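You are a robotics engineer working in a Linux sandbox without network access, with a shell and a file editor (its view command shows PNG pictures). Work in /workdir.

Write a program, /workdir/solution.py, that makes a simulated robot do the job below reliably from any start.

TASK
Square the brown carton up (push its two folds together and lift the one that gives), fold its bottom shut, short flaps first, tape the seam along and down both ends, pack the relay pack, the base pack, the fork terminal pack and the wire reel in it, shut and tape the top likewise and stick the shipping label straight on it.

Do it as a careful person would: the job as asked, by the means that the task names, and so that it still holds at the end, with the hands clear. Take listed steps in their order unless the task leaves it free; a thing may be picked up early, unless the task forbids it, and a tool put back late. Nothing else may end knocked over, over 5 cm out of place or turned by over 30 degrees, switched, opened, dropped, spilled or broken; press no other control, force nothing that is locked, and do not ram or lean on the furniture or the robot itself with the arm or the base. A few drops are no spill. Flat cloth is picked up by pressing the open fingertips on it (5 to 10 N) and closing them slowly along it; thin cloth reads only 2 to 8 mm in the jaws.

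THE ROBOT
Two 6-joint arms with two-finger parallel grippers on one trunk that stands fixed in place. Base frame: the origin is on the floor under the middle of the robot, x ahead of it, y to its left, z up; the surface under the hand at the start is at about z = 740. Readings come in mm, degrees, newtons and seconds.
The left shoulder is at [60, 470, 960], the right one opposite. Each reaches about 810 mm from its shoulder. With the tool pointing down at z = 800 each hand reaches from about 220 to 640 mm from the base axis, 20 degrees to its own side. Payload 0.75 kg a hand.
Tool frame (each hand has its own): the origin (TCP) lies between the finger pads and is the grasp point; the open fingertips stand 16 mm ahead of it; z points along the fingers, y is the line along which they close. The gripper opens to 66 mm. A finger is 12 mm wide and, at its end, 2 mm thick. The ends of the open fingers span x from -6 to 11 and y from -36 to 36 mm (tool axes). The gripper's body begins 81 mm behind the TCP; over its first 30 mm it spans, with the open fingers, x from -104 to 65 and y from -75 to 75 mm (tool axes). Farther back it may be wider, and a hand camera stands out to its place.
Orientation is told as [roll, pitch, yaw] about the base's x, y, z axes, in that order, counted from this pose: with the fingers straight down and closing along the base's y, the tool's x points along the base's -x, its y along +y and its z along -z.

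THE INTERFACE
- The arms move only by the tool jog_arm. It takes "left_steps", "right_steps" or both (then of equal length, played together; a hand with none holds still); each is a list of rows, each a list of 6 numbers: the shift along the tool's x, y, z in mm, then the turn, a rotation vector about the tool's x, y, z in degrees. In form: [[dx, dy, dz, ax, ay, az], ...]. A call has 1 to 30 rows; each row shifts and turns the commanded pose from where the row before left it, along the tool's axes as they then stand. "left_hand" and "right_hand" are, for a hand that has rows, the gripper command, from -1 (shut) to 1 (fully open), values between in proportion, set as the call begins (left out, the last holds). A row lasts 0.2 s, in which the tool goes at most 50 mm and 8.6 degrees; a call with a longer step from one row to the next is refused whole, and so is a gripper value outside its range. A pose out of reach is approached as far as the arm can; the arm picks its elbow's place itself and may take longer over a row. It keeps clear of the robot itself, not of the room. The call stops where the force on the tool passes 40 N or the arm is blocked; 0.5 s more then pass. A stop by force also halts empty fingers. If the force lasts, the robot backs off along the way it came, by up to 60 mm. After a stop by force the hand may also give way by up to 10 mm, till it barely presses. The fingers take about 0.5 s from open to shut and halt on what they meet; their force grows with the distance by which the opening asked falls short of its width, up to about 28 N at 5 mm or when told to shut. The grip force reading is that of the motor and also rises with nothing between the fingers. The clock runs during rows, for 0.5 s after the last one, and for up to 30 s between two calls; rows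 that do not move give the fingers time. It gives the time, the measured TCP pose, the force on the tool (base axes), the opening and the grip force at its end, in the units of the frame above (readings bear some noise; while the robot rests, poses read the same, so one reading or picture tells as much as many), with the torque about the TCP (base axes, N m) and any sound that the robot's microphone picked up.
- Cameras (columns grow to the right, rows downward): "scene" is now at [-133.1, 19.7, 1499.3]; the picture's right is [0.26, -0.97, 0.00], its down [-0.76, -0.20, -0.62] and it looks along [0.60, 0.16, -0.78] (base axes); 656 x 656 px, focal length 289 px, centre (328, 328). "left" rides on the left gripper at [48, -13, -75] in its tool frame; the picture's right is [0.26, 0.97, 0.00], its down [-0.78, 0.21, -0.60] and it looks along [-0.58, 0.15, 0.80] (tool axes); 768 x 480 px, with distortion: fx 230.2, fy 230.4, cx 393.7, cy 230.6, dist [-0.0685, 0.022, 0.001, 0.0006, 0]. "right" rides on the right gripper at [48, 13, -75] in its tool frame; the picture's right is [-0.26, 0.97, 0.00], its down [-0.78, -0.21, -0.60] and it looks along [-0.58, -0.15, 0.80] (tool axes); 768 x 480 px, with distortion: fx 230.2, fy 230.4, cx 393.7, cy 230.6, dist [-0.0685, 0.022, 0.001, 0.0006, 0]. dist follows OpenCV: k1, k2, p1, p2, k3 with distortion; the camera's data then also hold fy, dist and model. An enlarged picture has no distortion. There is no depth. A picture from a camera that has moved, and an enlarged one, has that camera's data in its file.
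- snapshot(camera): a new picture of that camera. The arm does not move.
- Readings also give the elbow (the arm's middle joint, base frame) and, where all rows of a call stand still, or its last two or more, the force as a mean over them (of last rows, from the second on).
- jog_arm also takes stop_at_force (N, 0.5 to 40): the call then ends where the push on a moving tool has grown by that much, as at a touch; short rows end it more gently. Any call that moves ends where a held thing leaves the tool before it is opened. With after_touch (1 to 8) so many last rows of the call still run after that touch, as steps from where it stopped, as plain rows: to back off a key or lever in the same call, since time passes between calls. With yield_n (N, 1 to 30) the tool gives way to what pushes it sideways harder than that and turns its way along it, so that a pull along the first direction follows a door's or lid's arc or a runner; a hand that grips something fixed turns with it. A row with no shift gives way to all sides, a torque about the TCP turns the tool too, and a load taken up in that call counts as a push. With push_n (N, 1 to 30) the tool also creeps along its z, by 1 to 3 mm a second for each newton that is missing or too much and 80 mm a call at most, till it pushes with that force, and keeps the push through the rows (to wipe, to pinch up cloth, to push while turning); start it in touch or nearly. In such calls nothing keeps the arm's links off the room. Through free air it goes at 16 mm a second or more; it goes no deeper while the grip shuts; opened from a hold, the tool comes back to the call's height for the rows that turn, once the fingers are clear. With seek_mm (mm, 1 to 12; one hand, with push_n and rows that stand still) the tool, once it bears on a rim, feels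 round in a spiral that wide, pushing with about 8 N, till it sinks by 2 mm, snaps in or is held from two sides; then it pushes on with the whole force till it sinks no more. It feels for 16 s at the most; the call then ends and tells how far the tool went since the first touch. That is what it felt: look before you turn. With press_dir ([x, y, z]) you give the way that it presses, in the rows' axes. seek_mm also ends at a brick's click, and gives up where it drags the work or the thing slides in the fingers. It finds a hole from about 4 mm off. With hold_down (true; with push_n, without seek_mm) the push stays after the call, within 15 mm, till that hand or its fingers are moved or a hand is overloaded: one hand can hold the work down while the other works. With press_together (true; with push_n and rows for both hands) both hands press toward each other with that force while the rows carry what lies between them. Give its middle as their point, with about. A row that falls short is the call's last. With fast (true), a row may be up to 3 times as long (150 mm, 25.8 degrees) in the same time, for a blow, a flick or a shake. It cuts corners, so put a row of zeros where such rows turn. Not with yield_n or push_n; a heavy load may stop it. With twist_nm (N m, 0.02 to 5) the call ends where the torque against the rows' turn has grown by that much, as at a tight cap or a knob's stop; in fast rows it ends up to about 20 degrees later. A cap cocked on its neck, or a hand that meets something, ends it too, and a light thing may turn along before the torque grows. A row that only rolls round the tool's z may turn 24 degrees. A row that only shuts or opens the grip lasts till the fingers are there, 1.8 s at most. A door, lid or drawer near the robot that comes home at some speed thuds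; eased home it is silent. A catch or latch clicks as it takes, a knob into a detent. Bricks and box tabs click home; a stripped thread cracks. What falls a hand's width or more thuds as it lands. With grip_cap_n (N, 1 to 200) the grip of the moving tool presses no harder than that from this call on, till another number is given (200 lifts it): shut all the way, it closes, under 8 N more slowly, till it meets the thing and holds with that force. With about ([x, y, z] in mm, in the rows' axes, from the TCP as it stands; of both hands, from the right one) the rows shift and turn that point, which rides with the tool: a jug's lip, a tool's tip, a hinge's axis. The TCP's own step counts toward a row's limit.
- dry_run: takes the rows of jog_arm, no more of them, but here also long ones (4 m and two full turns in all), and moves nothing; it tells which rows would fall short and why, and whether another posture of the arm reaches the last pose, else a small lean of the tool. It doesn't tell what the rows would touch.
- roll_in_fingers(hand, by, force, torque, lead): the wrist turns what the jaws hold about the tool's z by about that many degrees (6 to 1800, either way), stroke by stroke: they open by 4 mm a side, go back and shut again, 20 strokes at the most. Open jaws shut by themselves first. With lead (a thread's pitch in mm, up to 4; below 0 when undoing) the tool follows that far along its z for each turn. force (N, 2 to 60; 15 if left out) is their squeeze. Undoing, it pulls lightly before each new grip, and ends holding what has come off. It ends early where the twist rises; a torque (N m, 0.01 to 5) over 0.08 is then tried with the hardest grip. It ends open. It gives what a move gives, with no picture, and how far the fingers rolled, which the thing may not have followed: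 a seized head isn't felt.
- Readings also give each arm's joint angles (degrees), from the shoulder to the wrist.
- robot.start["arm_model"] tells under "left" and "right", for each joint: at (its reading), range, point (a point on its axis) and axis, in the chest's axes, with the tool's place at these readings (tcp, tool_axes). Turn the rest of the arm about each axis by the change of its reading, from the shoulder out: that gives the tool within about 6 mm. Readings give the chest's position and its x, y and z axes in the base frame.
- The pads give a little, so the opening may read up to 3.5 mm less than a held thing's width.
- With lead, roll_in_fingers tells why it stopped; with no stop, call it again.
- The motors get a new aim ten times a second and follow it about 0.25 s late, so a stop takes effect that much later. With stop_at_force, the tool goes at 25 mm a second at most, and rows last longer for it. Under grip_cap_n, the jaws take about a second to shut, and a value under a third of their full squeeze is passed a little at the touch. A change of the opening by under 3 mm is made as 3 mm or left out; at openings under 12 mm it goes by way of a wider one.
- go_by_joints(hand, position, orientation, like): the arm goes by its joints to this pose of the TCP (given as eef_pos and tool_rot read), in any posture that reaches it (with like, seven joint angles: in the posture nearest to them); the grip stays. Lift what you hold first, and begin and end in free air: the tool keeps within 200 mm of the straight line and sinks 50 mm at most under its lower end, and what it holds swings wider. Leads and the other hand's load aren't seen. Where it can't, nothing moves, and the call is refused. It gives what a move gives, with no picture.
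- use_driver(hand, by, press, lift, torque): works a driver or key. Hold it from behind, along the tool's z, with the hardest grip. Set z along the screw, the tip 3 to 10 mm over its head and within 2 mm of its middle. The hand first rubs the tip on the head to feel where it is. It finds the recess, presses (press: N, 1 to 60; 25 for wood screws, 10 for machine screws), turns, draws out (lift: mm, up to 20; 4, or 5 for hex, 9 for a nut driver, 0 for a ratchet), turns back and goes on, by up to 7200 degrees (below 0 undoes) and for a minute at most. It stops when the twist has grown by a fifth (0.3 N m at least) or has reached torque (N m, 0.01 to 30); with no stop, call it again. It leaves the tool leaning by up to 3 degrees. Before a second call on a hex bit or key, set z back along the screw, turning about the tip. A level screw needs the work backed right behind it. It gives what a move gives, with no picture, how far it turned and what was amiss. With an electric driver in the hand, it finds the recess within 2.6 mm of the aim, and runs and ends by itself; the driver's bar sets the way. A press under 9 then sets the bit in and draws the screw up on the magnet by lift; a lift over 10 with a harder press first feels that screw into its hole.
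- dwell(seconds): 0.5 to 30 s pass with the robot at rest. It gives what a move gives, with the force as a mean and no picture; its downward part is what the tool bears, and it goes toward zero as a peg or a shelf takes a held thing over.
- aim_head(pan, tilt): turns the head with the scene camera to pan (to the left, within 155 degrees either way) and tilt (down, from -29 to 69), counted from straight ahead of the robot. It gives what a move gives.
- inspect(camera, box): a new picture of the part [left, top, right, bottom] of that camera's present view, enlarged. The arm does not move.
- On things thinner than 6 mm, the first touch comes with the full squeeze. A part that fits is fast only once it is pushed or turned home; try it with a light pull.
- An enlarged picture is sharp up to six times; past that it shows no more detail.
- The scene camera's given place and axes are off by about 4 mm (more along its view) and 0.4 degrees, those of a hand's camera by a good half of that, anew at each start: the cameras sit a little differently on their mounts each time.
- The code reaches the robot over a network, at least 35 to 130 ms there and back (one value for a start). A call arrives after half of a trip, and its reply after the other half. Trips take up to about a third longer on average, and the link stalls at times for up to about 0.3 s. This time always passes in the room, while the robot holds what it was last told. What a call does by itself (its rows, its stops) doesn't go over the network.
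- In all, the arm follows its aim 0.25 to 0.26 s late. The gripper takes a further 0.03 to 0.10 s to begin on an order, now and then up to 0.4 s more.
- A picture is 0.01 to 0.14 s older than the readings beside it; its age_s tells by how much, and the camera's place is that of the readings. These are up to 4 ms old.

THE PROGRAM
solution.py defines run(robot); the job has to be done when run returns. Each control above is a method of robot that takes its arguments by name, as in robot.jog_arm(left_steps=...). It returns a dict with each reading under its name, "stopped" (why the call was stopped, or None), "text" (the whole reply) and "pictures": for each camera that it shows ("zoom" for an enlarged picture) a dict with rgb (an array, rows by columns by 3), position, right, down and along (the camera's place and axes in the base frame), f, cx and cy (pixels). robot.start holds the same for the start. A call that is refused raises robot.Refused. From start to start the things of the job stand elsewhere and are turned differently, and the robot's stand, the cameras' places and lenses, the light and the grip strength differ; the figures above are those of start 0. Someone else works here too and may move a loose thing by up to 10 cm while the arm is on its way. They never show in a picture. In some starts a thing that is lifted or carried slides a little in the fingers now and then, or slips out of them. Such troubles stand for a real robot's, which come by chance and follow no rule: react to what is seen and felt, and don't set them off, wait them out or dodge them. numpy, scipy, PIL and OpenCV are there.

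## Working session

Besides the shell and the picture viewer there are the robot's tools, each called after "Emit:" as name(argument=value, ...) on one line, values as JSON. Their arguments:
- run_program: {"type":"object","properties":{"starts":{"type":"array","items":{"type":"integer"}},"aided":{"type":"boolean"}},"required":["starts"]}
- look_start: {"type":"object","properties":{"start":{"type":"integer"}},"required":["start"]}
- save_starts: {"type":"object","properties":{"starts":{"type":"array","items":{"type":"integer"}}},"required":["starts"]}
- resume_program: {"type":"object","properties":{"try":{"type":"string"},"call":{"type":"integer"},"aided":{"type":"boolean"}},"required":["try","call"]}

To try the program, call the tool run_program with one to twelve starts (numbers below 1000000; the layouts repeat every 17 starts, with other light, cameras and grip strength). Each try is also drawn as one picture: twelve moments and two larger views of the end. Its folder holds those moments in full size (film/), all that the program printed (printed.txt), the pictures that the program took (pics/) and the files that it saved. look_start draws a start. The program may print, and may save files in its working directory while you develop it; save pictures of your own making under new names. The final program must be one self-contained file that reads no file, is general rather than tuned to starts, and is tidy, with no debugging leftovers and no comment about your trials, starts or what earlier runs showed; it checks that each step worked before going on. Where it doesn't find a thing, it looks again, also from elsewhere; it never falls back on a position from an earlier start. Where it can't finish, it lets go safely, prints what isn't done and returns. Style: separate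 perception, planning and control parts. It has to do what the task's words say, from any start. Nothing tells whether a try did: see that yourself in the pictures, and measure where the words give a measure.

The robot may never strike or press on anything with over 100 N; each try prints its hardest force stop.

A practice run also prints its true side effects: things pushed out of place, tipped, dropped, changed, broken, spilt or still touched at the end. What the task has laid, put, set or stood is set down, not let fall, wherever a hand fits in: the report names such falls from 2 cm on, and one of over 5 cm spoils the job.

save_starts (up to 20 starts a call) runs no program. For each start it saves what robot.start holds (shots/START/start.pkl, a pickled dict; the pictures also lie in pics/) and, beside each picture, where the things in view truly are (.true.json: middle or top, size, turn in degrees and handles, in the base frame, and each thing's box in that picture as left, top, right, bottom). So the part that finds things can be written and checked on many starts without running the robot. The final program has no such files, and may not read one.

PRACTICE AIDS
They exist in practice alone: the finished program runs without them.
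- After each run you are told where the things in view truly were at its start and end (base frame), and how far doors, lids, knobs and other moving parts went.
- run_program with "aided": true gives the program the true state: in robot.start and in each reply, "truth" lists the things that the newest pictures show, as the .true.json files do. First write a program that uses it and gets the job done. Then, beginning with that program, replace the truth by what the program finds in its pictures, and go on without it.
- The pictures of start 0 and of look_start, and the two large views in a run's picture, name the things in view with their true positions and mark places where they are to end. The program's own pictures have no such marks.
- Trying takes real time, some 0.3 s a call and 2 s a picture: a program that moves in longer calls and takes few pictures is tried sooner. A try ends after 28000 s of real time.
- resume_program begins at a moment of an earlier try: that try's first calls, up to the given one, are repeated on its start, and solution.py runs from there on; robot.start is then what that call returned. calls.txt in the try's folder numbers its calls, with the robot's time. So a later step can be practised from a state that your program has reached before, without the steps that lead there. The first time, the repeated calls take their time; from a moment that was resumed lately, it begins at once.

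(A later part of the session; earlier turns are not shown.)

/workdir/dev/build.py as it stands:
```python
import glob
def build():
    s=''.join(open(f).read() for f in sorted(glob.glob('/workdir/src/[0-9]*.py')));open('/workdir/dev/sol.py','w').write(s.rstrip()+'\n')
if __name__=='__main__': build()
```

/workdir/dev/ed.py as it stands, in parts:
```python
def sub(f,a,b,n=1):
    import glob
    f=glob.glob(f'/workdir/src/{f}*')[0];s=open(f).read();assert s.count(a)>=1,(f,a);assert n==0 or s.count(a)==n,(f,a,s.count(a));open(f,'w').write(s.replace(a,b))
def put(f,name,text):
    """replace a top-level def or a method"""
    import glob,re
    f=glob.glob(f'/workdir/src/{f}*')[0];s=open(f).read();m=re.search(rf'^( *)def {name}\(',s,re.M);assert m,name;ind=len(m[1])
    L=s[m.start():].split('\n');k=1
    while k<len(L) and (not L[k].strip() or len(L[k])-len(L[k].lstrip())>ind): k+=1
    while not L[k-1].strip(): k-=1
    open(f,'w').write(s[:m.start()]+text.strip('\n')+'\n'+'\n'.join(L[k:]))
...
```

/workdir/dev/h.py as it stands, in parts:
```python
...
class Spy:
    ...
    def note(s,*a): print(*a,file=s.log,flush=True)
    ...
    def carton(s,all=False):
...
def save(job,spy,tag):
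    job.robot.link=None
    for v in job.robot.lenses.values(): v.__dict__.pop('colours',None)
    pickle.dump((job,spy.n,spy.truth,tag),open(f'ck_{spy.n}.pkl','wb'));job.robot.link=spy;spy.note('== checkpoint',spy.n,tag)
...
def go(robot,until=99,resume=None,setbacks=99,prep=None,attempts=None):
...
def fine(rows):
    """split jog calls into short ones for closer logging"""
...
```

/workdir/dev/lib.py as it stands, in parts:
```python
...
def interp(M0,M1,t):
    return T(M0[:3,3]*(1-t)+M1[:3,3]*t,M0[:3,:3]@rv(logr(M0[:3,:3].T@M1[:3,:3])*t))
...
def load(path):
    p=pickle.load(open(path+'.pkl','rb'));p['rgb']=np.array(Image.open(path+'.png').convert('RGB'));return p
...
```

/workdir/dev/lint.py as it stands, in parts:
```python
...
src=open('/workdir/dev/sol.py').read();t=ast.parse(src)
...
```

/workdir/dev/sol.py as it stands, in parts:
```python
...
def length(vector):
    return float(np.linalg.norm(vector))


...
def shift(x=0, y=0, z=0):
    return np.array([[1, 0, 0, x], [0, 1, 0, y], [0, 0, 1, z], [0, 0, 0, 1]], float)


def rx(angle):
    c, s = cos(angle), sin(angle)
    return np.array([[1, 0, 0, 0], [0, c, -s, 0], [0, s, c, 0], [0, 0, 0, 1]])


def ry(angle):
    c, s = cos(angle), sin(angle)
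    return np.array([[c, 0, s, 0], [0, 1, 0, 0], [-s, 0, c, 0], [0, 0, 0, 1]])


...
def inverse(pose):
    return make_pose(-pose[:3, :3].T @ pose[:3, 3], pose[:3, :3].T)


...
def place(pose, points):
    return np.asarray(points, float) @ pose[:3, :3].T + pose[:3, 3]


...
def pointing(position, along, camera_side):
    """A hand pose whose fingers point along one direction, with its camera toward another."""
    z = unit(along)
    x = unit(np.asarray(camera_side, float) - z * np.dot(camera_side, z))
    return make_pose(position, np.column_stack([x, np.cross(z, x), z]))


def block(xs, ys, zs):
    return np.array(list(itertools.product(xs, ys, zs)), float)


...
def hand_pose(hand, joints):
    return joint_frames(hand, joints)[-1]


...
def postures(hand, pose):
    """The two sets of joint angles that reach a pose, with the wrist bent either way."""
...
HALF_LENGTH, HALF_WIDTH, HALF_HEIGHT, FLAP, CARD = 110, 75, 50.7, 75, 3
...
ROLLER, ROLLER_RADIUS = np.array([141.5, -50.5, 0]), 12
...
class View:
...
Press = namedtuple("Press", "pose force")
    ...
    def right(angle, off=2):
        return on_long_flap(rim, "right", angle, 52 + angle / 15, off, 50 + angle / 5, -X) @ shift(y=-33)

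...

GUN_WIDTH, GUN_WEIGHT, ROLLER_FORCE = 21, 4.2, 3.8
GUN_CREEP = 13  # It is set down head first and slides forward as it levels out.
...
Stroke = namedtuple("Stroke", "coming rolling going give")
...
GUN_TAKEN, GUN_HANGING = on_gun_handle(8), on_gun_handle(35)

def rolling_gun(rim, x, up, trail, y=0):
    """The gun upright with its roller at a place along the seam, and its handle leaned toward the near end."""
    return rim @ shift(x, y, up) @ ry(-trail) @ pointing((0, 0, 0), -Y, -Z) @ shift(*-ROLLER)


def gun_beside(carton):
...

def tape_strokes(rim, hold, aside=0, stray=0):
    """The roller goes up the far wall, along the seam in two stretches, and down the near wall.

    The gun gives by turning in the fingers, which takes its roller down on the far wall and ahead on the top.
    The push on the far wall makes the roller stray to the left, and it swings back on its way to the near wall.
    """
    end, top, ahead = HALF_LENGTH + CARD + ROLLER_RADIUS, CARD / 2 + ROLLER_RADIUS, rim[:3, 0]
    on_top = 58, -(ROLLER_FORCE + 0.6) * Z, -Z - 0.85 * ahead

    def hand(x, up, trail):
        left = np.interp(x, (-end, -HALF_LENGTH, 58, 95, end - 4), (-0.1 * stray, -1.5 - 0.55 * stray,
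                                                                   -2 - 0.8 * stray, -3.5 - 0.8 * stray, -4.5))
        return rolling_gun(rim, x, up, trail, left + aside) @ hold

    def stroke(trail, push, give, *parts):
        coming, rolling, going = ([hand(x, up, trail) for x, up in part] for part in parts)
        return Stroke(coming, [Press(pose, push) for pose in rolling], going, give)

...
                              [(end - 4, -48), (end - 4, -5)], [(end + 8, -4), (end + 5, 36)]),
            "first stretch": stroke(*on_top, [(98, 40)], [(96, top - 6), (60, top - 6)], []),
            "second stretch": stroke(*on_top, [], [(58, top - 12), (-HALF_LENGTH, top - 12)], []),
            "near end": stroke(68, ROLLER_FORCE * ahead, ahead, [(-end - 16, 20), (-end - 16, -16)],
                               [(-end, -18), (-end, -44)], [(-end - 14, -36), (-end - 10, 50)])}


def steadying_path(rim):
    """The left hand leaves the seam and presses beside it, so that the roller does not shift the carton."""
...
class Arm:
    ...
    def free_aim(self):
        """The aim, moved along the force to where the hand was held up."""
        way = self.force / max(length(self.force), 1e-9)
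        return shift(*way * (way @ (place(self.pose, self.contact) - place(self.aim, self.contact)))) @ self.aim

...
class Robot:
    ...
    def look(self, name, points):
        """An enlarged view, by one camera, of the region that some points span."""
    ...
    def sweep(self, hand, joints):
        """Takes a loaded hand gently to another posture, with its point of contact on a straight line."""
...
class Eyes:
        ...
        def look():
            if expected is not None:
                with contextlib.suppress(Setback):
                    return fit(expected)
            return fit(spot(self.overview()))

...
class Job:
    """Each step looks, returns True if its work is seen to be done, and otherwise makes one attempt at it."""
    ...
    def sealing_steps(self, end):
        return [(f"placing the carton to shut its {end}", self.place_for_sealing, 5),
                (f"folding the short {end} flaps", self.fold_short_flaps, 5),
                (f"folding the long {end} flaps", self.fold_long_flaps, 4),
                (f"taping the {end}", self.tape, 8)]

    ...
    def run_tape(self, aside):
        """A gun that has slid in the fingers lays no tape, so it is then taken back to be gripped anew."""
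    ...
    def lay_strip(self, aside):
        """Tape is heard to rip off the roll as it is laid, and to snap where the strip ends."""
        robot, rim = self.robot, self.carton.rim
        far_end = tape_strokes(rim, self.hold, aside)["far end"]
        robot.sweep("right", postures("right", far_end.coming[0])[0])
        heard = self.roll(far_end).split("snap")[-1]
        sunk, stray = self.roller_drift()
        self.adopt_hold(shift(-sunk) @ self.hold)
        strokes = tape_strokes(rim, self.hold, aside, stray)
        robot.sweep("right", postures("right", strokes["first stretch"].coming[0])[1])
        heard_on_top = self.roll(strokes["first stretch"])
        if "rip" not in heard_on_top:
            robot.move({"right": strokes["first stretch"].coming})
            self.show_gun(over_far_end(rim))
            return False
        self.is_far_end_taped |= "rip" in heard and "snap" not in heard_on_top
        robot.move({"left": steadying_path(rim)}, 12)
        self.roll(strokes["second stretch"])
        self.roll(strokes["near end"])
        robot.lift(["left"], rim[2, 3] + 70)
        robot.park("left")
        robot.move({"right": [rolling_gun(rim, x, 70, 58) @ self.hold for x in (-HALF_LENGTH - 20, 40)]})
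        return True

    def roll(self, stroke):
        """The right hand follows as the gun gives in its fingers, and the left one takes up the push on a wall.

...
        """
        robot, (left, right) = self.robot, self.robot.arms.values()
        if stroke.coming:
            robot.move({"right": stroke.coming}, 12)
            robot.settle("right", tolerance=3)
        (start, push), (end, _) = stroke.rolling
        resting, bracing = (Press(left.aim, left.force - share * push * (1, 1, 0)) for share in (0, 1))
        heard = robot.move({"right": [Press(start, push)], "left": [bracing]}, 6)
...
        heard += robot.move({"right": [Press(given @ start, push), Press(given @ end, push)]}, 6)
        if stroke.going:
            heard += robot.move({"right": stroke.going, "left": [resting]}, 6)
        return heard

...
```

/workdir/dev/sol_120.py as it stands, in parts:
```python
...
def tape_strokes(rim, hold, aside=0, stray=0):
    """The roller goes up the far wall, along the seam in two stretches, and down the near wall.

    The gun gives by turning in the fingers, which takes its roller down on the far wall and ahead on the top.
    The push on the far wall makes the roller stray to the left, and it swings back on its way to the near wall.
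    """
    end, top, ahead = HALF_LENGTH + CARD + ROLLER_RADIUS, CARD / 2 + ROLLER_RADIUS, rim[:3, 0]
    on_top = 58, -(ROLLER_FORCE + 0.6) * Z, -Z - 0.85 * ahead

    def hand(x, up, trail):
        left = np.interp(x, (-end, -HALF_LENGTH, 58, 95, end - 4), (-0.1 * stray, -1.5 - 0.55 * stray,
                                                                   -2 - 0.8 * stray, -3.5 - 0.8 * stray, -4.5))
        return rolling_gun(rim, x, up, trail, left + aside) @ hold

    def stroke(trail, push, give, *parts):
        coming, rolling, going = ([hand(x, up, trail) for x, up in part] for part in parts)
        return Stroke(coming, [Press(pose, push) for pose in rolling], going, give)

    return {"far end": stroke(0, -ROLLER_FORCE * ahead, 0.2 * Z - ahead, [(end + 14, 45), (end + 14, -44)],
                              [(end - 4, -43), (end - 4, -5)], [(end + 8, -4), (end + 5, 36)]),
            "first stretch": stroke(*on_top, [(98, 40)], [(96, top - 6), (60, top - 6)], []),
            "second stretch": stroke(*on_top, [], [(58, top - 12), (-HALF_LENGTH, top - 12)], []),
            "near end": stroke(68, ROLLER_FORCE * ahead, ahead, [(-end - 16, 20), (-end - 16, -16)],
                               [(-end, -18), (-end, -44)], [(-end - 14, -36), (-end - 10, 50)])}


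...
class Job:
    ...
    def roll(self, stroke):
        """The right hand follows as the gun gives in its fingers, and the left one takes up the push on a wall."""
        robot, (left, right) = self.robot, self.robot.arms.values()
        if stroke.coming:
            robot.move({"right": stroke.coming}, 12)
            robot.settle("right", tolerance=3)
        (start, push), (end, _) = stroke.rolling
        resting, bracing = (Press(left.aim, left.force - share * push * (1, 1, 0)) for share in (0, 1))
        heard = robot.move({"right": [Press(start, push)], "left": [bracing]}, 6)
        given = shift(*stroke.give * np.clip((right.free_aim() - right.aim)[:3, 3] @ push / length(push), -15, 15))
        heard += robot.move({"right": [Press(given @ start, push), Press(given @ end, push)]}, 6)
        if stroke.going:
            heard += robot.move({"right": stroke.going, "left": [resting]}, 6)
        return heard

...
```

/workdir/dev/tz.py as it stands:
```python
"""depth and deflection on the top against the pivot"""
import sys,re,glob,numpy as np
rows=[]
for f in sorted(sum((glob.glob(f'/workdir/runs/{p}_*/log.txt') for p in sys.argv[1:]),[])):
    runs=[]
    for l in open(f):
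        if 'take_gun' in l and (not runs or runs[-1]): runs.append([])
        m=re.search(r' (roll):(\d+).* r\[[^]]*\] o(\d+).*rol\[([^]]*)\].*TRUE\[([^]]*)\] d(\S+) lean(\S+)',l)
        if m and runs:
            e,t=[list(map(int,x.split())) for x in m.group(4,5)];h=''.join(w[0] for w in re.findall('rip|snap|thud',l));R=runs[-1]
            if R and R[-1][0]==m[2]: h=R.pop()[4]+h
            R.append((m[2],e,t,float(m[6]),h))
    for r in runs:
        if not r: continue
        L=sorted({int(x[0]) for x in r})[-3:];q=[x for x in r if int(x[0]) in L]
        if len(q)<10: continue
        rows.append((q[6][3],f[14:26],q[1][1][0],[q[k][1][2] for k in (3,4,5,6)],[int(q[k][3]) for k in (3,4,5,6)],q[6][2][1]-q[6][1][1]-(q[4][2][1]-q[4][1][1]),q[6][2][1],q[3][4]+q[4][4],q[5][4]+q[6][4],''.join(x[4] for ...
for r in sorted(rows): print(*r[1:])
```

```bash
cd /workdir; cat dev/ed.py | head -30; python3 - <<'EOF'
import sys;sys.path.insert(0,'dev')
from ed import *
sub('46','''return {"far end": stroke(0, -ROLLER''','''return {"far end": stroke(5, -ROLLER''')
sub('60','''        """The right hand follows as the gun gives in its fingers, and the left one takes up the push on a wall."""
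''','''        """The right hand follows as the gun gives in its fingers, and the left one takes up the push on a wall.

        It does not follow downward: the gun's own weight presses enough, and more would only twist it out of line.
        """
''')
sub('60','''        given = shift(*stroke.give * np.clip((right.free_aim() - right.aim)[:3, 3] @ push / length(push), -15, 15))
''','''        ahead, aside, up = stroke.give * np.clip((right.free_aim() - right.aim)[:3, 3] @ push / length(push), -15, 15)
        given = shift(ahead, aside, max(up, 0))
''')
EOF
python3 dev/build.py; python3 dev/lint.py; cat > solution.py <<'EOF'
import sys;sys.path.insert(0,'/workdir/dev')
import h
from h import *
def prep(job,spy): sol.tape_gaps=lambda *a:[1]
def run(robot): h.go(robot,until=8,setbacks=6,resume=('123_start266',276),prep=prep,attempts=6)
EOF
```

```text
def sub(f,a,b,n=1):
    import glob
    f=glob.glob(f'/workdir/src/{f}*')[0];s=open(f).read();assert s.count(a)>=1,(f,a);assert n==0 or s.count(a)==n,(f,a,s.count(a));open(f,'w').write(s.replace(a,b))
def put(f,name,text):
    """replace a top-level def or a method"""
    import glob,re
    f=glob.glob(f'/workdir/src/{f}*')[0];s=open(f).read();m=re.search(rf'^( *)def {name}\(',s,re.M);assert m,name;ind=len(m[1])
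    L=s[m.start():].split('\n');k=1
    while k<len(L) and (not L[k].strip() or len(L[k])-len(L[k].lstrip())>ind): k+=1
    while not L[k-1].strip(): k-=1
    open(f,'w').write(s[:m.start()]+text.strip('\n')+'\n'+'\n'.join(L[k:]))
def add(f,text,method=False):
    import glob
    f=glob.glob(f'/workdir/src/{f}*')[0];s=open(f).read().rstrip('\n');open(f,'w').write(s+('\n\n' if method else '\n\n\n')+text.strip('\n')+'\n\n\n')
2445 lines
```

Emit:
resume_program(try="123_start266", call=276, aided=true)

```text
start 266: the program ran to its end; ended at 1518 s after 402 calls; force stops 0; side effects: none; picture: runs/127_start266/film.png
truly, at the start (base frame, mm): brown carton middle [383.0, -163.0, 742.0], turned -88.0 degrees; relay pack middle [385.0, 180.0, 759.0], turned -170.0 degrees; brown carton inside top [338.0, -165.0, 818.0], turned -88.0 degrees; base pack middle [305.0, 193.0, 757.0], turned -1.0 degrees; fork terminal pack middle [342.0, 51.0, 755.0], turned -112.0 degrees; wire reel middle [492.0, 17.0, 758.0], turned 99.0 degrees; shipping label middle [509.0, 136.0, 815.0], turned -75.0 degrees; brown carton left wall middle [382.0, -128.0, 748.0], turned to 2.0 degrees (shut 90.0, open 0.0); brown carton left bottom flap middle [297.0, -131.0, 748.0], turned to 0.0 degrees (shut 90.0, open 0.0); brown carton front bottom flap middle [294.0, -166.0, 742.0], turned to 0.0 degrees (shut 90.0, open 0.0); brown carton left top flap middle [467.0, -126.0, 748.0], turned to 0.0 degrees (shut 90.0, open 0.0); brown carton front top flap middle [472.0, -161.0, 742.0], turned to 0.0 degrees (shut 90.0, open 0.0); brown carton back wall middle [387.0, -313.0, 751.0], turned to 178.0 degrees (shut 90.0, open 0.0); brown carton back bottom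 flap middle [298.0, -316.0, 751.0], turned to 0.0 degrees (shut 90.0, open 0.0); brown carton back top flap middle [476.0, -311.0, 751.0], turned to 0.0 degrees (shut 90.0, open 0.0); label feeder middle [534.0, 143.0, 777.0], turned -75.0 degrees
truly, at the end (base frame, mm): brown carton middle [300.0, -174.0, 866.0], turned -14.0 degrees; relay pack middle [388.0, 311.0, 759.0], turned -91.0 degrees; brown carton inside top [319.0, -100.0, 911.0], turned -14.0 degrees; base pack middle [286.0, 312.0, 757.0], turned -91.0 degrees; fork terminal pack middle [483.0, 311.0, 755.0], turned -91.0 degrees; wire reel middle [564.0, 312.0, 758.0], turned -170.0 degrees; shipping label middle [509.0, 136.0, 815.0], turned -75.0 degrees; red tape gun middle [520.0, -605.0, 769.0], turned 13.0 degrees; brown carton front bottom flap middle [310.0, -137.0, 917.0], turned to 90.6 degrees (shut 90.0, open 0.0)
truly, parts that move: brown carton left wall turns from 90 (shut) to 0 (open) degrees: 2 at the start, 2 to 88.8 on the way, 88.7 at the end; brown carton left bottom flap turns from 90 (shut) to 0 (open) degrees: 0 at the start, 0 to 97 on the way, 95.2 at the end; brown carton front bottom flap turns from 90 (shut) to 0 (open) degrees: 0 at the start, 0 to 90.7 on the way, 90.6 at the end; brown carton left top flap turns from 90 (shut) to 0 (open) degrees: 0 at the start, 0 to 0 on the way, -0 at the end; brown carton front top flap turns from 90 (shut) to 0 (open) degrees: 0 at the start, -0.1 to 6.6 on the way, -0.1 at the end; brown carton back wall turns from 90 (shut) to 0 (open) degrees: 178 at the start, 91.2 to 178 on the way, 91.3 at the end; brown carton back bottom flap turns from 90 (shut) to 0 (open) degrees: 0 at the start, 0 to 90.6 on the way, 90.1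 at the end; brown carton back top flap turns from 90 (shut) to 0 (open) degrees: 0 at the start, -1.5 to 1.8 on the way, 1.2 at the end
setback 660 no tape was laid on the seam tape:2243 run_tape:2302
GAVE UP taping the bottom no tape was laid on the seam
8:276,337,409,479,546,613, end 676 911s
```

```bash
cd /workdir; python3 dev/tz.py 127; python3 dev/tr.py 127
```

```text
127_start266 88 [5, 1, -1, -6] [4, 4, 5, 7] -7 -21 sr s 
127_start266 89 [5, 2, -2, -6] [3, 4, 6, 7] -11 0 rr rrrrr r
127_start266 90 [4, 1, -2, -5] [4, 5, 6, 7] 0 -6 srr rrrrr r
127_start266 91 [5, 3, -2, -4] [4, 5, 6, 7] -6 0 rr rrrrr rr
127_start266 90 [4, 2, -2, -6] [4, 6, 6, 8] -1 -3 srr rrrrr r
127_start266 stray-23.6 x 107  88 d 12 o25 D   6  -7 -14 -17 -22 -27 -29 -36 -35 | y  -6  -8 -21 -34 -35 r sr s 
127_start266 stray -6.3 x 107  90 d 12 o25 D   1  -3  -4  -6  -7  -9  -8  -4  -3 | y   0  -2  -3  -2   1 r srr rrrrr r
127_start266 stray -5.9 x 107  91 d 11 o25 D   3   1  -1  -1  -2  -7  -8 -13 -13 | y   6   6   0  -7  -6 rr rr rrrrr rr
127_start266 stray -5.3 x 107  90 d 12 o25 D   2   1  -1   0   1  -2   1   0  -3 | y  -5  -3  -6  -6  -6 r srr rrrrr r
127_start266 stray -4.5 x 107  89 d 12 o25 D   4   0   0  -1   2  -8  -9 -11 -13 | y   9  11   0  -4  -5 rr rr rrrrr r
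```

```bash
cd /workdir; python3 - <<'EOF'
import sys;sys.path.insert(0,'dev')
from ed import *
sub('46','''    return {"far end": stroke(5, -ROLLER_FORCE * ahead, 0.2 * Z - ahead, [(end + 14, 45), (end + 14, -49)],
                              [(end - 4, -48), (end - 4, -5)], [(end + 8, -4), (end + 5, 36)]),
''','''    def up_far_wall(depth):
        return stroke(5, -ROLLER_FORCE * ahead, 0.2 * Z - ahead, [(end + 14, 45), (end + 14, -depth - 1)],
                      [(end - 4, -depth), (end - 4, -5)], [(end + 8, -4), (end + 5, 36)])

    return {"far end": up_far_wall(48),
            "far corner": up_far_wall(24),
''')
sub('60','''        far_end = tape_strokes(rim, self.hold, aside)["far end"]
        robot.sweep("right", postures("right", far_end.coming[0])[0])
        heard = self.roll(far_end).split("snap")[-1]
''','''        strokes = tape_strokes(rim, self.hold, aside)
        robot.sweep("right", postures("right", strokes["far end"].coming[0])[0])
        heard = self.roll(strokes["far end"])
        if heard.count("rip") < 2:
            heard += self.roll(strokes["far corner"])
''')
sub('60','''"rip" in heard and "snap" not in heard_on_top''','''"rip" in heard.split("snap")[-1] and "snap" not in heard_on_top''')
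sub('60','''self.tape, 8)''','''self.tape, 12)''')
EOF
python3 dev/build.py; python3 dev/lint.py; cat > dev/ts2.py <<'EOF'
"""one line per tape run: the roll calls with true roller place and sounds"""
import sys,re,glob
for f in sorted(sum((glob.glob(f'/workdir/runs/{p}*/log.txt') for p in sys.argv[1:]),[])):
    o='';last=None
    for l in open(f):
        if 'take_gun' in l and o: print(f[14:26],o);o=''
        m=re.search(r' (roll):(\d+).* r\[[^]]*\] o(\d+).*rol\[([^]]*)\].*TRUE\[([^]]*)\] d(\S+)',l)
        h=''.join(w[0] for w in re.findall('rip|snap|thud',l)) if 'heard' in l else ''
        if m:
            t=list(map(int,m[5].split()));src=open('/workdir/dev/sol.py').read().split('\n') if not o else src
            if h or 'given @' in src[int(m[2])-1]: o+=f" ({t[0]},{t[1]},{t[2]} d{m[6]}){h}"
        elif h and o: o+=' ~'+h
        if l.startswith('SETBACK') and o: o+=' SETBACK'
    if o: print(f[14:26],o)
EOF
```

```text
2451 lines
```

Emit:
resume_program(try="123_start266", call=276, aided=true)

```text
start 266: the program ran to its end; ended at 1532 s after 412 calls; force stops 0; side effects: none; picture: runs/128_start266/film.png
truly, at the start (base frame, mm): brown carton middle [383.0, -163.0, 742.0], turned -88.0 degrees; relay pack middle [385.0, 180.0, 759.0], turned -170.0 degrees; brown carton inside top [338.0, -165.0, 818.0], turned -88.0 degrees; base pack middle [305.0, 193.0, 757.0], turned -1.0 degrees; fork terminal pack middle [342.0, 51.0, 755.0], turned -112.0 degrees; wire reel middle [492.0, 17.0, 758.0], turned 99.0 degrees; shipping label middle [509.0, 136.0, 815.0], turned -75.0 degrees; brown carton left wall middle [382.0, -128.0, 748.0], turned to 2.0 degrees (shut 90.0, open 0.0); brown carton left bottom flap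 middle [297.0, -131.0, 748.0], turned to 0.0 degrees (shut 90.0, open 0.0); brown carton front bottom flap middle [294.0, -166.0, 742.0], turned to 0.0 degrees (shut 90.0, open 0.0); brown carton left top flap middle [467.0, -126.0, 748.0], turned to 0.0 degrees (shut 90.0, open 0.0); brown carton front top flap middle [472.0, -161.0, 742.0], turned to 0.0 degrees (shut 90.0, open 0.0); brown carton back wall middle [387.0, -313.0, 751.0], turned to 178.0 degrees (shut 90.0, open 0.0); brown carton back bottom flap middle [298.0, -316.0, 751.0], turned to 0.0 degrees (shut 90.0, open 0.0); brown carton back top flap middle [476.0, -311.0, 751.0], turned to 0.0 degrees (shut 90.0, open 0.0); label feeder middle [534.0, 143.0, 777.0], turned -75.0 degrees
truly, at the end (base frame, mm): brown carton middle [300.0, -172.0, 866.0], turned -16.0 degrees; relay pack middle [388.0, 311.0, 759.0], turned -91.0 degrees; brown carton inside top [322.0, -98.0, 911.0], turned -16.0 degrees; base pack middle [286.0, 312.0, 757.0], turned -91.0 degrees; fork terminal pack middle [483.0, 311.0, 755.0], turned -91.0 degrees; wire reel middle [564.0, 312.0, 758.0], turned -170.0 degrees; shipping label middle [509.0, 136.0, 815.0], turned -75.0 degrees; red tape gun middle [519.0, -605.0, 769.0], turned 13.0 degrees; brown carton front bottom flap middle [311.0, -135.0, 917.0], turned to 90.6 degrees (shut 90.0, open 0.0)
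truly, parts that move: brown carton left wall turns from 90 (shut) to 0 (open) degrees: 2 at the start, 2 to 88.8 on the way, 88.7 at the end; brown carton left bottom flap turns from 90 (shut) to 0 (open) degrees: 0 at the start, 0 to 97 on the way, 95.2 at the end; brown carton front bottom flap turns from 90 (shut) to 0 (open) degrees: 0 at the start, 0 to 90.6 on the way, 90.6 at the end; brown carton left top flap turns from 90 (shut) to 0 (open) degrees: 0 at the start, 0 to 0 on the way, -0 at the end; brown carton front top flap turns from 90 (shut) to 0 (open) degrees: 0 at the start, -0.1 to 6.8 on the way, -0.1 at the end; brown carton back wall turns from 90 (shut) to 0 (open) degrees: 178 at the start, 91.2 to 178 on the way, 91.3 at the end; brown carton back bottom flap turns from 90 (shut) to 0 (open) degrees: 0 at the start, 0 to 90.5 on the way, 90.2 at the end; brown carton back top flap turns from 90 (shut) to 0 (open) degrees: 0 at the start, -0.8 to 1.8 on the way, 1.5 at the end
setback 672 no tape was laid on the seam tape:2247 run_tape:2306
GAVE UP taping the bottom no tape was laid on the seam
8:276,337,405,474,546,621, end 688 979s
```

```bash
cd /workdir; python3 dev/ts2.py 128
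```

```text
128_start266  (131,-1,-2 d13)rr (98,0,15 d4)r (63,-3,14 d5)r (-101,-5,15 d8)rrrrr (-103,-6,15 d8) (-123,-3,-19 d-3)r (-124,0,-48 d-4)r ~rs
128_start266  (129,1,-1 d12)rr (97,7,14 d3)r (65,5,14 d4)r (-98,-3,14 d7)rrrrr (-100,-5,14 d7) (-125,10,-21 d-3)r (-124,-1,-51 d-5)r ~rs
128_start266  (128,6,1 d12)rr (95,9,15 d4)r (63,5,15 d6)r (-97,-9,17 d9)rs (-104,-9,16 d8) (-125,-16,-50 d-6)
128_start266  (131,-4,0 d12)r (129,-7,-9 d11) (101,-4,16 d5)sr (64,-5,15 d5)r (-100,-8,14 d7)s (-103,-11,14 d7) (-123,-7,-51 d-6)r ~rs
128_start266  (131,7,-7 d12)rr (95,12,14 d3)r (65,12,15 d5)r (-101,-5,15 d7)rs (-103,-6,15 d7) (-125,-11,-50 d-6)
128_start266  (128,-9,-3 d11)r (129,-18,-7 d12) (63,-10,16 d5) ~s SETBACK
```

```bash
cd /workdir; cat > solution.py <<'EOF'
import sys;sys.path.insert(0,'/workdir/dev')
import h
from h import *
def prep(job,spy):
    roll=Job.roll;cnt=[0];run_tape=Job.run_tape
    Job.run_tape=lambda s,a:run_tape(s,8)
    def myroll(self,stroke):
        if stroke.coming: return roll(self,stroke)
        h.fine(2)(job,spy)
        inner=Spy.__getattr__
        def ga(s,name):
            f=inner(s,name)
            if name!='jog_arm': return f
            def g(**k):
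                r=f(**k);cnt[0]+=1
                rim=self.carton.rim;L=hand_pose('left',np.delete(r['left_joint angles'],2)+self.robot.arms['left'].offset)
                s.note('     left',cnt[0],np.round((inverse(rim)@L)[:3,3]),r['left_wrist_force'])
                if cnt[0]<10:
                    for c in ('left','right'): Image.fromarray(inner(s,'snapshot')(camera=c)['pictures'][c]['rgb']).save(f'p_{cnt[0]}_{c}.png')
                    Image.fromarray(self.robot.look('scene',place(rim,block((-130,130),(-100,100),(0,100)))).rgb).save(f'p_{cnt[0]}_scene.png')
                return r
            return g
        Spy.__getattr__=ga
        roll(self,stroke)
        raise Halt
    Job.roll=myroll
def run(robot): h.go(robot,until=8,setbacks=3,resume=('123_start266',276),prep=prep,attempts=3)
EOF
```

```text
(no output)
```

Emit:
resume_program(try="123_start266", call=276, aided=true)

```text
start 266: the program ran to its end; ended at 724 s after 83 calls; force stops 0; side effects: spares carton back bottom is still touched; spares gun is still touched; picture: runs/129_start266/film.png
truly, at the start (base frame, mm): brown carton middle [383.0, -163.0, 742.0], turned -88.0 degrees; relay pack middle [385.0, 180.0, 759.0], turned -170.0 degrees; brown carton inside top [338.0, -165.0, 818.0], turned -88.0 degrees; base pack middle [305.0, 193.0, 757.0], turned -1.0 degrees; fork terminal pack middle [342.0, 51.0, 755.0], turned -112.0 degrees; wire reel middle [492.0, 17.0, 758.0], turned 99.0 degrees; shipping label middle [509.0, 136.0, 815.0], turned -75.0 degrees; brown carton left wall middle [382.0, -128.0, 748.0], turned to 2.0 degrees (shut 90.0, open 0.0); brown carton left bottom flap middle [297.0, -131.0, 748.0], turned to 0.0 degrees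 (shut 90.0, open 0.0); brown carton front bottom flap middle [294.0, -166.0, 742.0], turned to 0.0 degrees (shut 90.0, open 0.0); brown carton left top flap middle [467.0, -126.0, 748.0], turned to 0.0 degrees (shut 90.0, open 0.0); brown carton front top flap middle [472.0, -161.0, 742.0], turned to 0.0 degrees (shut 90.0, open 0.0); brown carton back wall middle [387.0, -313.0, 751.0], turned to 178.0 degrees (shut 90.0, open 0.0); brown carton back bottom flap middle [298.0, -316.0, 751.0], turned to 0.0 degrees (shut 90.0, open 0.0); brown carton back top flap middle [476.0, -311.0, 751.0], turned to 0.0 degrees (shut 90.0, open 0.0); label feeder middle [534.0, 143.0, 777.0], turned -75.0 degrees
truly, at the end (base frame, mm): brown carton middle [293.0, -177.0, 866.0], turned -17.0 degrees; relay pack middle [388.0, 311.0, 759.0], turned -91.0 degrees; brown carton inside top [316.0, -104.0, 911.0], turned -17.0 degrees; base pack middle [286.0, 312.0, 757.0], turned -91.0 degrees; fork terminal pack middle [483.0, 311.0, 755.0], turned -91.0 degrees; wire reel middle [564.0, 312.0, 758.0], turned -170.0 degrees; shipping label middle [509.0, 136.0, 815.0], turned -75.0 degrees; brown carton back bottom flap middle [331.0, -68.0, 917.0], turned to 90.5 degrees (shut 90.0, open 0.0); brown carton back wall middle [342.0, -31.0, 866.0], turned to 91.3 degrees (shut 90.0, open 0.0); red tape gun middle [123.0, -37.0, 1039.0], turned -28.0 degrees; brown carton left bottom flap middle [247.0, -83.0, 909.0], turned to 96.5 degrees (shut 90.0, open 0.0); brown carton right bottom flap middle [388.0, -125.0, 911.0], turned to 93.9 degrees (shut 90.0, open 0.0); brown carton front bottom flap middle [305.0, -141.0, 917.0], turned to 90.6 degrees (shut 90.0, open 0.0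); brown carton left wall middle [211.0, -71.0, 866.0], turned to 88.7 degrees (shut 90.0, open 0.0); brown carton right wall middle [425.0, -137.0, 866.0], turned to 88.7 degrees (shut 90.0, open 0.0); brown carton back top flap middle [342.0, -32.0, 778.0], turned to 0.8 degrees (shut 90.0, open 0.0)
truly, parts that move: brown carton left wall turns from 90 (shut) to 0 (open) degrees: 2 at the start, 2 to 88.7 on the way, 88.7 at the end; brown carton left bottom flap turns from 90 (shut) to 0 (open) degrees: 0 at the start, 0 to 97 on the way, 96.5 at the end; brown carton front bottom flap turns from 90 (shut) to 0 (open) degrees: 0 at the start, 0 to 90.6 on the way, 90.6 at the end; brown carton left top flap turns from 90 (shut) to 0 (open) degrees: 0 at the start, 0 to 0 on the way, 0 at the end; brown carton front top flap turns from 90 (shut) to 0 (open) degrees: 0 at the start, 0 to 6.6 on the way, 5.1 at the end; brown carton back wall turns from 90 (shut) to 0 (open) degrees: 178 at the start, 91.3 to 178 on the way, 91.3 at the end; brown carton back bottom flap turns from 90 (shut) to 0 (open) degrees: 0 at the start, 0 to 90.5 on the way, 90.5 at the end; brown carton back top flap turns from 90 (shut) to 0 (open) degrees: 0 at the start, -0.8 to 0.8 on the way, 0.8 at the end
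GAVE UP taping the bottom 
8:276, end 359 143s
```

```bash
cd /workdir; grep -E "roll:|   left" runs/129_start266/log.txt | grep -v "snap \|insp" | sed -E 's/ l\[[^]]*\] o[0-9]+ F\[[^]]*\]//; s/ q\[[^]]*\]//; s/ C\[.*t[0-9]+//; s/ fb=.*lb=/ lb=/; s/ lw=[0-9]+//; s/ r\[[^]]*\]//' | cut -c1-130 | tail -44
```

```text
300 t666 jog_ roll:2341  o22 F[ 3  1 -1] rol[143   6 -47] TRUE[142  12 -42] d0 lean-2/1 lb=97 rb=94
301 t667 jog_ roll:2342  o22 F[ 0  0 -6] rol[140   4 -49] TRUE[141  10 -44] d1 lean-1/1 lb=97 rb=94
302 t669 jog_ roll:2345  o23 F[ 4  0 -4] rol[106   6 -46] TRUE[129   9 -46] d7 lean-0/-0 lb=97 rb=94
303 t672 jog_ roll:2348  o25 F[ 2 -3 -8] rol[89  5 -3] TRUE[129   2  -2] d12 lean2/-1 lb=97 rb=94 heard: rip, rip
304 t676 jog_ roll:2350  o22 F[ -6  -4 -10] rol[129   4  36] TRUE[132  -5  35] d1 lean3/-0 lb=97 rb=94
308 t686 jog_ roll:2341  o22 F[ 0 -1 -5] rol[102  17  44] TRUE[103  10  47] d0 lean2/-2 lb=97 rb=94
309 t687 jog_ roll:2342  o22 F[-1 -3 -7] rol[99 15 40] TRUE[99 10 42] d0 lean1/-2 lb=97 rb=94
310 t689 jog_ roll:2345  o22 F[0 5 1] rol[90 20  5] TRUE[98  8 16] d3 lean1/-4 lb=97 rb=94 heard: rip
311 t692 jog_ roll:2348  o22 F[ 1 -1  0] rol[57 17  1] TRUE[66  4 16] d4 lean1/-5 lb=97 rb=94 heard: rip
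     left 1 [-4. 55.  9.] [2.0, -1.3, 9.6]
     left 2 [-4. 55.  9.] [1.4, -0.2, 9.1]
     left 3 [-4. 55.  9.] [0.9, -0.2, 8.8]
     left 4 [-5. 54.  9.] [0.6, -0.7, 9.1]
     left 5 [-5. 54.  9.] [1.1, -0.2, 10.1]
     left 6 [-5. 54.  9.] [0.8, -0.8, 10.6]
     left 7 [-5. 54.  9.] [0.6, 0.2, 10.6]
     left 8 [-5. 54. 10.] [-0.4, 0.3, 9.5]
     left 9 [-5. 54. 10.] [0.5, -0.1, 9.5]
     left 10 [-5. 54. 10.] [0.8, 0.6, 9.5]
     left 11 [-5. 54. 10.] [0.8, 0.2, 9.7]
     left 12 [-5. 54. 10.] [0.9, -0.2, 9.3]
     left 13 [-4. 54. 10.] [0.8, -0.1, 10.1]
     left 14 [-4. 54. 10.] [0.4, -0.7, 9.6]
     left 15 [-4. 54. 10.] [0.8, -0.3, 11.0]
     left 16 [-4. 54. 10.] [0.0, -0.9, 9.3]
     left 17 [-4. 54. 10.] [0.6, 0.2, 9.8]
     left 18 [-5. 54. 10.] [0.5, -0.4, 10.3]
     left 19 [-5. 54. 10.] [0.9, -0.3, 10.3]
     left 20 [-5. 54. 10.] [0.1, 0.1, 9.2]
```

```bash
cd /workdir; grep -E " rol\[" runs/129_start266/log.txt | sed -E 's/ l\[[^]]*\] o[0-9]+ F\[[^]]*\]//; s/ q\[[^]]*\]//; s/ C\[.*t[0-9]+//; s/ fb=.*lb=/ lb=/; s/ lw=[0-9]+//; s/ r\[[^]]*\]//' | cut -c1-130 | tail -21; python3 -c "
from PIL import Image
W=Image.new('RGB',(1536,1000))
for i,n in enumerate((2,4,6,8)):
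    m=Image.open(f'runs/129_start266/p_{n}_left.png');W.paste(m,(768*(i%2),500*(i//2)))
W.save('v/a.png')"
```

```text
311 t692 jog_ roll:2348  o22 F[ 1 -1  0] rol[57 17  1] TRUE[66  4 16] d4 lean1/-5 lb=97 rb=94 heard: rip
313 t697 jog_ g:15  o23 F[0 1 4] rol[54 21  0] TRUE[65  1 15] d5 lean1/-6 lb=97 rb=94
317 t699 jog_ g:15  o23 F[0 2 5] rol[53 20 -2] TRUE[66  1 15] d6 lean1/-6 lb=97 rb=94
321 t701 jog_ g:15  o23 F[1 1 0] rol[53 20 -2] TRUE[66  1 15] d6 lean1/-6 lb=97 rb=94
325 t703 jog_ g:15  o23 F[ 2 -5  0] rol[46 17 -4] TRUE[59 -4 15] d6 lean2/-7 lb=96 rb=94
329 t705 jog_ g:15  o23 F[ 1 -8 -1] rol[35 18 -5] TRUE[49 -4 15] d7 lean2/-7 lb=96 rb=94
333 t707 jog_ g:15  o23 F[ 1 -7  0] rol[24 17 -5] TRUE[38 -4 14] d6 lean2/-7 lb=96 rb=94
337 t709 jog_ g:15  o23 F[ 2 -7  0] rol[12 17 -5] TRUE[26 -6 15] d7 lean2/-8 lb=96 rb=94
341 t711 jog_ g:15  o23 F[ 1 -8  0] rol[ 1 17 -5] TRUE[15 -5 15] d7 lean2/-7 lb=96 rb=94
345 t713 jog_ g:15  o23 F[ 2 -8  0] rol[-10  17  -5] TRUE[ 4 -6 17] d7 lean2/-8 lb=96 rb=94
349 t715 jog_ g:15  o23 F[ 3 -8  0] rol[-24  16  -6] TRUE[-9 -7 15] d7 lean2/-8 lb=96 rb=94
350 t716 jog_ g:15  o23 F[ 2 -7 -2] rol[-36  15  -6] TRUE[-22  -8  15] d7 lean2/-8 lb=96 rb=94
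351 t717 jog_ g:15  o23 F[ 2 -7  0] rol[-46  14  -6] TRUE[-31  -9  17] d8 lean2/-7 lb=96 rb=94
352 t718 jog_ g:15  o23 F[ 4 -8  0] rol[-59  14  -6] TRUE[-44  -9  15] d7 lean2/-7 lb=96 rb=94 heard: snap
353 t718 jog_ g:15  o23 F[ 4 -7 -1] rol[-70  14  -6] TRUE[-56 -11  14] d7 lean2/-8 lb=96 rb=94
354 t719 jog_ g:15  o23 F[ 3 -7 -1] rol[-81  14  -6] TRUE[-66  -8  15] d7 lean2/-7 lb=96 rb=94
355 t720 jog_ g:15  o23 F[ 5 -7  0] rol[-91  14  -6] TRUE[-76  -9  16] d7 lean2/-7 lb=96 rb=94
356 t721 jog_ g:15  o23 F[ 4 -8 -1] rol[-103   13   -6] TRUE[-88 -11  16] d8 lean2/-8 lb=96 rb=94
357 t722 jog_ g:15  o23 F[ 4 -8  0] rol[-113   13   -7] TRUE[-97 -11  16] d8 lean2/-8 lb=96 rb=94
358 t723 jog_ g:15  o23 F[ 3 -8 -1] rol[-114   13   -6] TRUE[-100  -12   15] d7 lean2/-8 lb=96 rb=94
359 t724 jog_ g:15  o23 F[ 1 -1 -2] rol[-114   13   -6] TRUE[-100  -12   15] d7 lean2/-8 lb=96 rb=94
```

View /workdir/v/a.png

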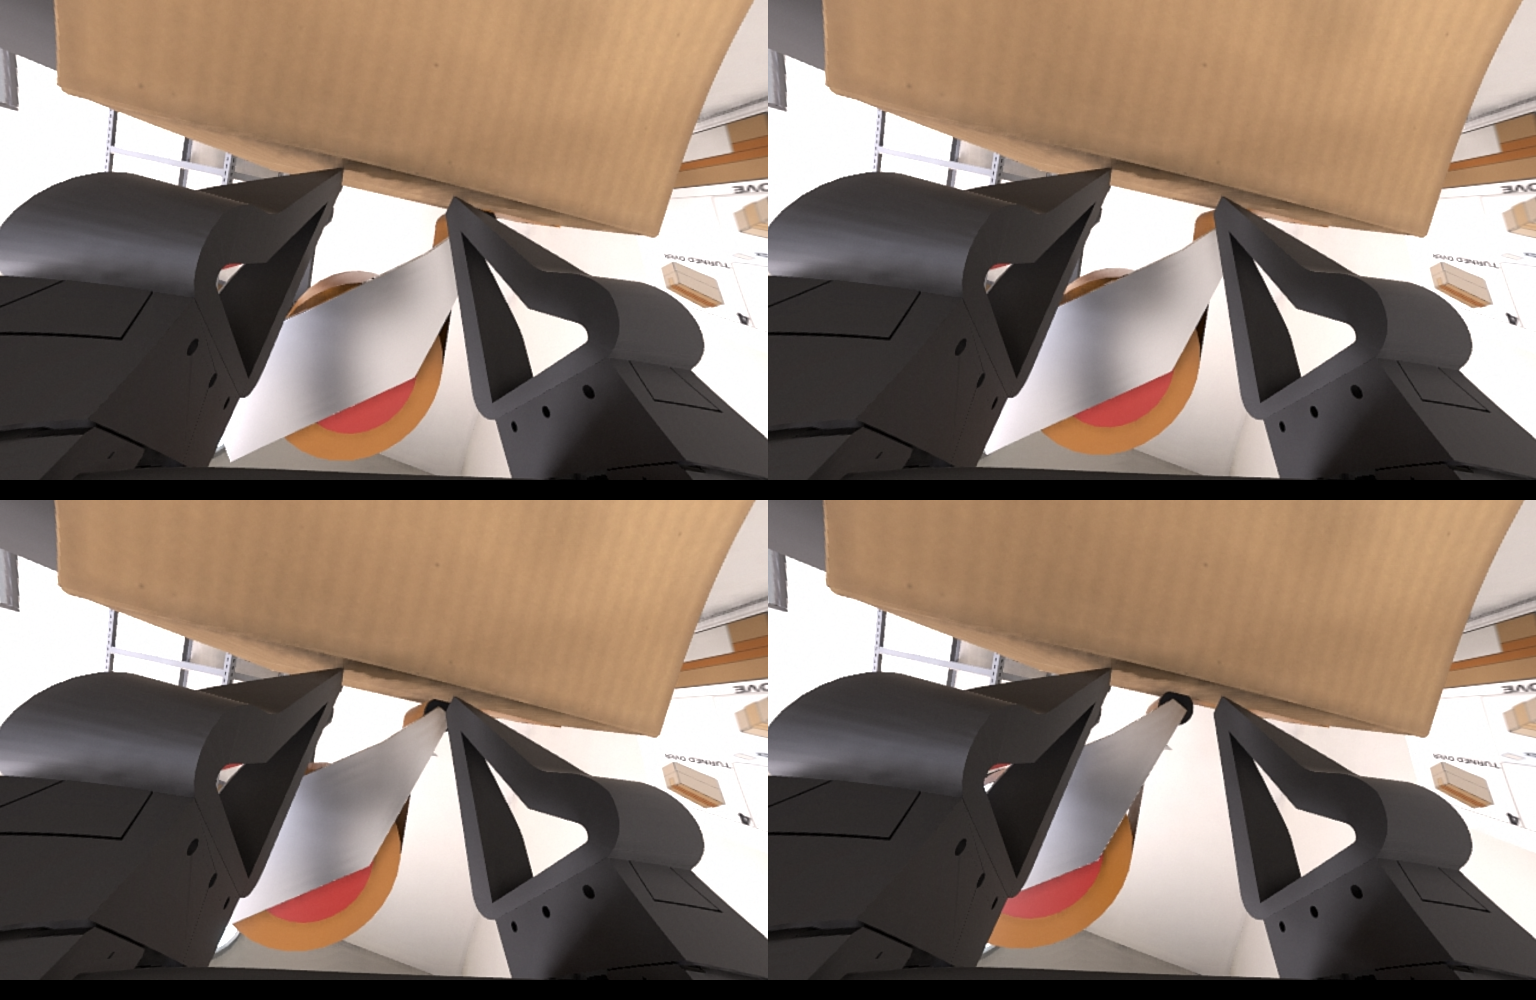

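```bash
cd /workdir; python3 - <<'EOF'
import pickle,glob,sys
sys.path.insert(0,'dev');import sol
for n in (297,306,312,319,325,327,330,332,340,342,413,421,423,426,428,436):
    p=pickle.load(open(f'runs/126_start266/p_{n}.pkl','rb'));t=p[5]['red tape gun']
    print(n,t if n==297 else (t['tilt'],t['yaw'],t['n']))
EOF
```

```text
297 {'name': 'red tape gun', 'centre': [296.0, -309.0, 1083.0], 'size': [307.0, 125.0, 58.0], 'yaw': 90.0, 'tilt': 91, 'foot_top_z': [929.0, 1238.0], 'handles': [[280.0, -302.0, 1177.0]], 'n': 297}
306 (91, 72.0, 306)
312 (87, -32.0, 312)
319 (85, -19.0, 319)
325 (86, -20.0, 325)
327 (85, -21.0, 327)
330 (85, -21.0, 330)
332 (81, -25.0, 332)
340 (84, -25.0, 340)
342 (85, -27.0, 342)
413 (86, -18.0, 413)
421 (87, -19.0, 421)
423 (88, -19.0, 423)
426 (86, -20.0, 426)
428 (80, -24.0, 428)
436 (86, -26.0, 436)
```

```bash
cd /workdir; python3 - <<'EOF'
import sys;sys.path.insert(0,'dev')
from ed import *
put('46','rolling_gun','''
def rolling_gun(rim, x, up, trail, y=0):
    """The gun upright with its roller at a place along the seam, and its handle leaned toward the near end."""
    return rim @ shift(x, y, up) @ ry(-trail) @ pointing((0, 0, 0), -Y, -Z) @ shift(*-ROLLER)
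''')
put('46','tape_strokes','''
def tape_strokes(rim, hold, aside=0, stray=0):
    """The roller goes up the far wall, along the seam in two stretches, and down the near wall.

    The gun gives by turning in the fingers, which takes its roller down on the far wall and ahead on the top.
    It also twists about its handle then, so it is held twisted the other way for the roller to lie flat.
    The push on the far wall makes the roller stray to the left, and it swings back on its way to the near wall.
    """
    end, top, ahead = HALF_LENGTH + CARD + ROLLER_RADIUS, CARD / 2 + ROLLER_RADIUS, rim[:3, 0]
    on_top = 58, GUN_TWIST, -(ROLLER_FORCE + 0.6) * Z, -Z - 0.85 * ahead

    def hand(x, up, trail, twist):
        left = np.interp(x, (-end, -HALF_LENGTH, 58, 95, end - 4), (-0.1 * stray, -1.5 - 0.55 * stray,
                                                                   -2 - 0.8 * stray, -3.5 - 0.8 * stray, -4.5))
        return rolling_gun(rim, x, up, trail, left + aside) @ rx(twist) @ hold

    def stroke(trail, twist, push, give, *parts):
        coming, rolling, going = ([hand(x, up, trail, twist) for x, up in part] for part in parts)
        return Stroke(coming, [Press(pose, push) for pose in rolling], going, give)

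    return {"far end": stroke(5, GUN_TWIST, -ROLLER_FORCE * ahead, 0.2 * Z - ahead, [(end + 14, 45), (end + 14, -49)],
                              [(end - 4, -48), (end - 4, -5)], [(end + 8, -4), (end + 5, 36)]),
            "first stretch": stroke(*on_top, [(98, 40)], [(96, top - 6), (60, top - 6)], []),
            "second stretch": stroke(*on_top, [], [(58, top - 12), (-HALF_LENGTH, top - 12)], []),
            "near end": stroke(68, 0, ROLLER_FORCE * ahead, ahead, [(-end - 16, 20), (-end - 16, -16)],
                               [(-end, -18), (-end, -44)], [(-end - 14, -36), (-end - 10, 50)])}
''')
sub('46','GUN_WIDTH, GUN_WEIGHT, ROLLER_FORCE = 21, 4.2, 3.8','GUN_WIDTH, GUN_WEIGHT, GUN_TWIST, ROLLER_FORCE = 21, 4.2, 5, 3.8')
sub('60','''        strokes = tape_strokes(rim, self.hold, aside)
        robot.sweep("right", postures("right", strokes["far end"].coming[0])[0])
        heard = self.roll(strokes["far end"])
        if heard.count("rip") < 2:
            heard += self.roll(strokes["far corner"])
''','''        far_end = tape_strokes(rim, self.hold, aside)["far end"]
        robot.sweep("right", postures("right", far_end.coming[0])[0])
        heard = self.roll(far_end).split("snap")[-1]
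''')
sub('60','''"rip" in heard.split("snap")[-1] and "snap"''','''"rip" in heard and "snap"''')
EOF
python3 dev/build.py; python3 - <<'EOF'
import sys;sys.path.insert(0,'dev')
from sol import *
np.set_printoptions(precision=2,suppress=True)
for tr in (5,58):
    G=rolling_gun(np.eye(4),0,0,tr);print(tr,'z',G[:3,2],'x',G[:3,0],'twisted z',(G@rx(5))[:3,2],'roller',place(G@rx(5),ROLLER))
print('tool z in gun',GUN_HANGING[:3,2],GUN_HANGING[:3,3])
EOF
```

```text
5 z [ 0. -1.  0.] x [ 0.09  0.   -1.  ] twisted z [-0.09 -1.   -0.01] roller [0.19 4.4  0.02]
58 z [ 0. -1.  0.] x [ 0.85  0.   -0.53] twisted z [-0.05 -1.   -0.07] roller [0.1  4.4  0.16]
tool z in gun [ 0.57  0.   -0.82] [-39.82 -16.   -14.11]
```

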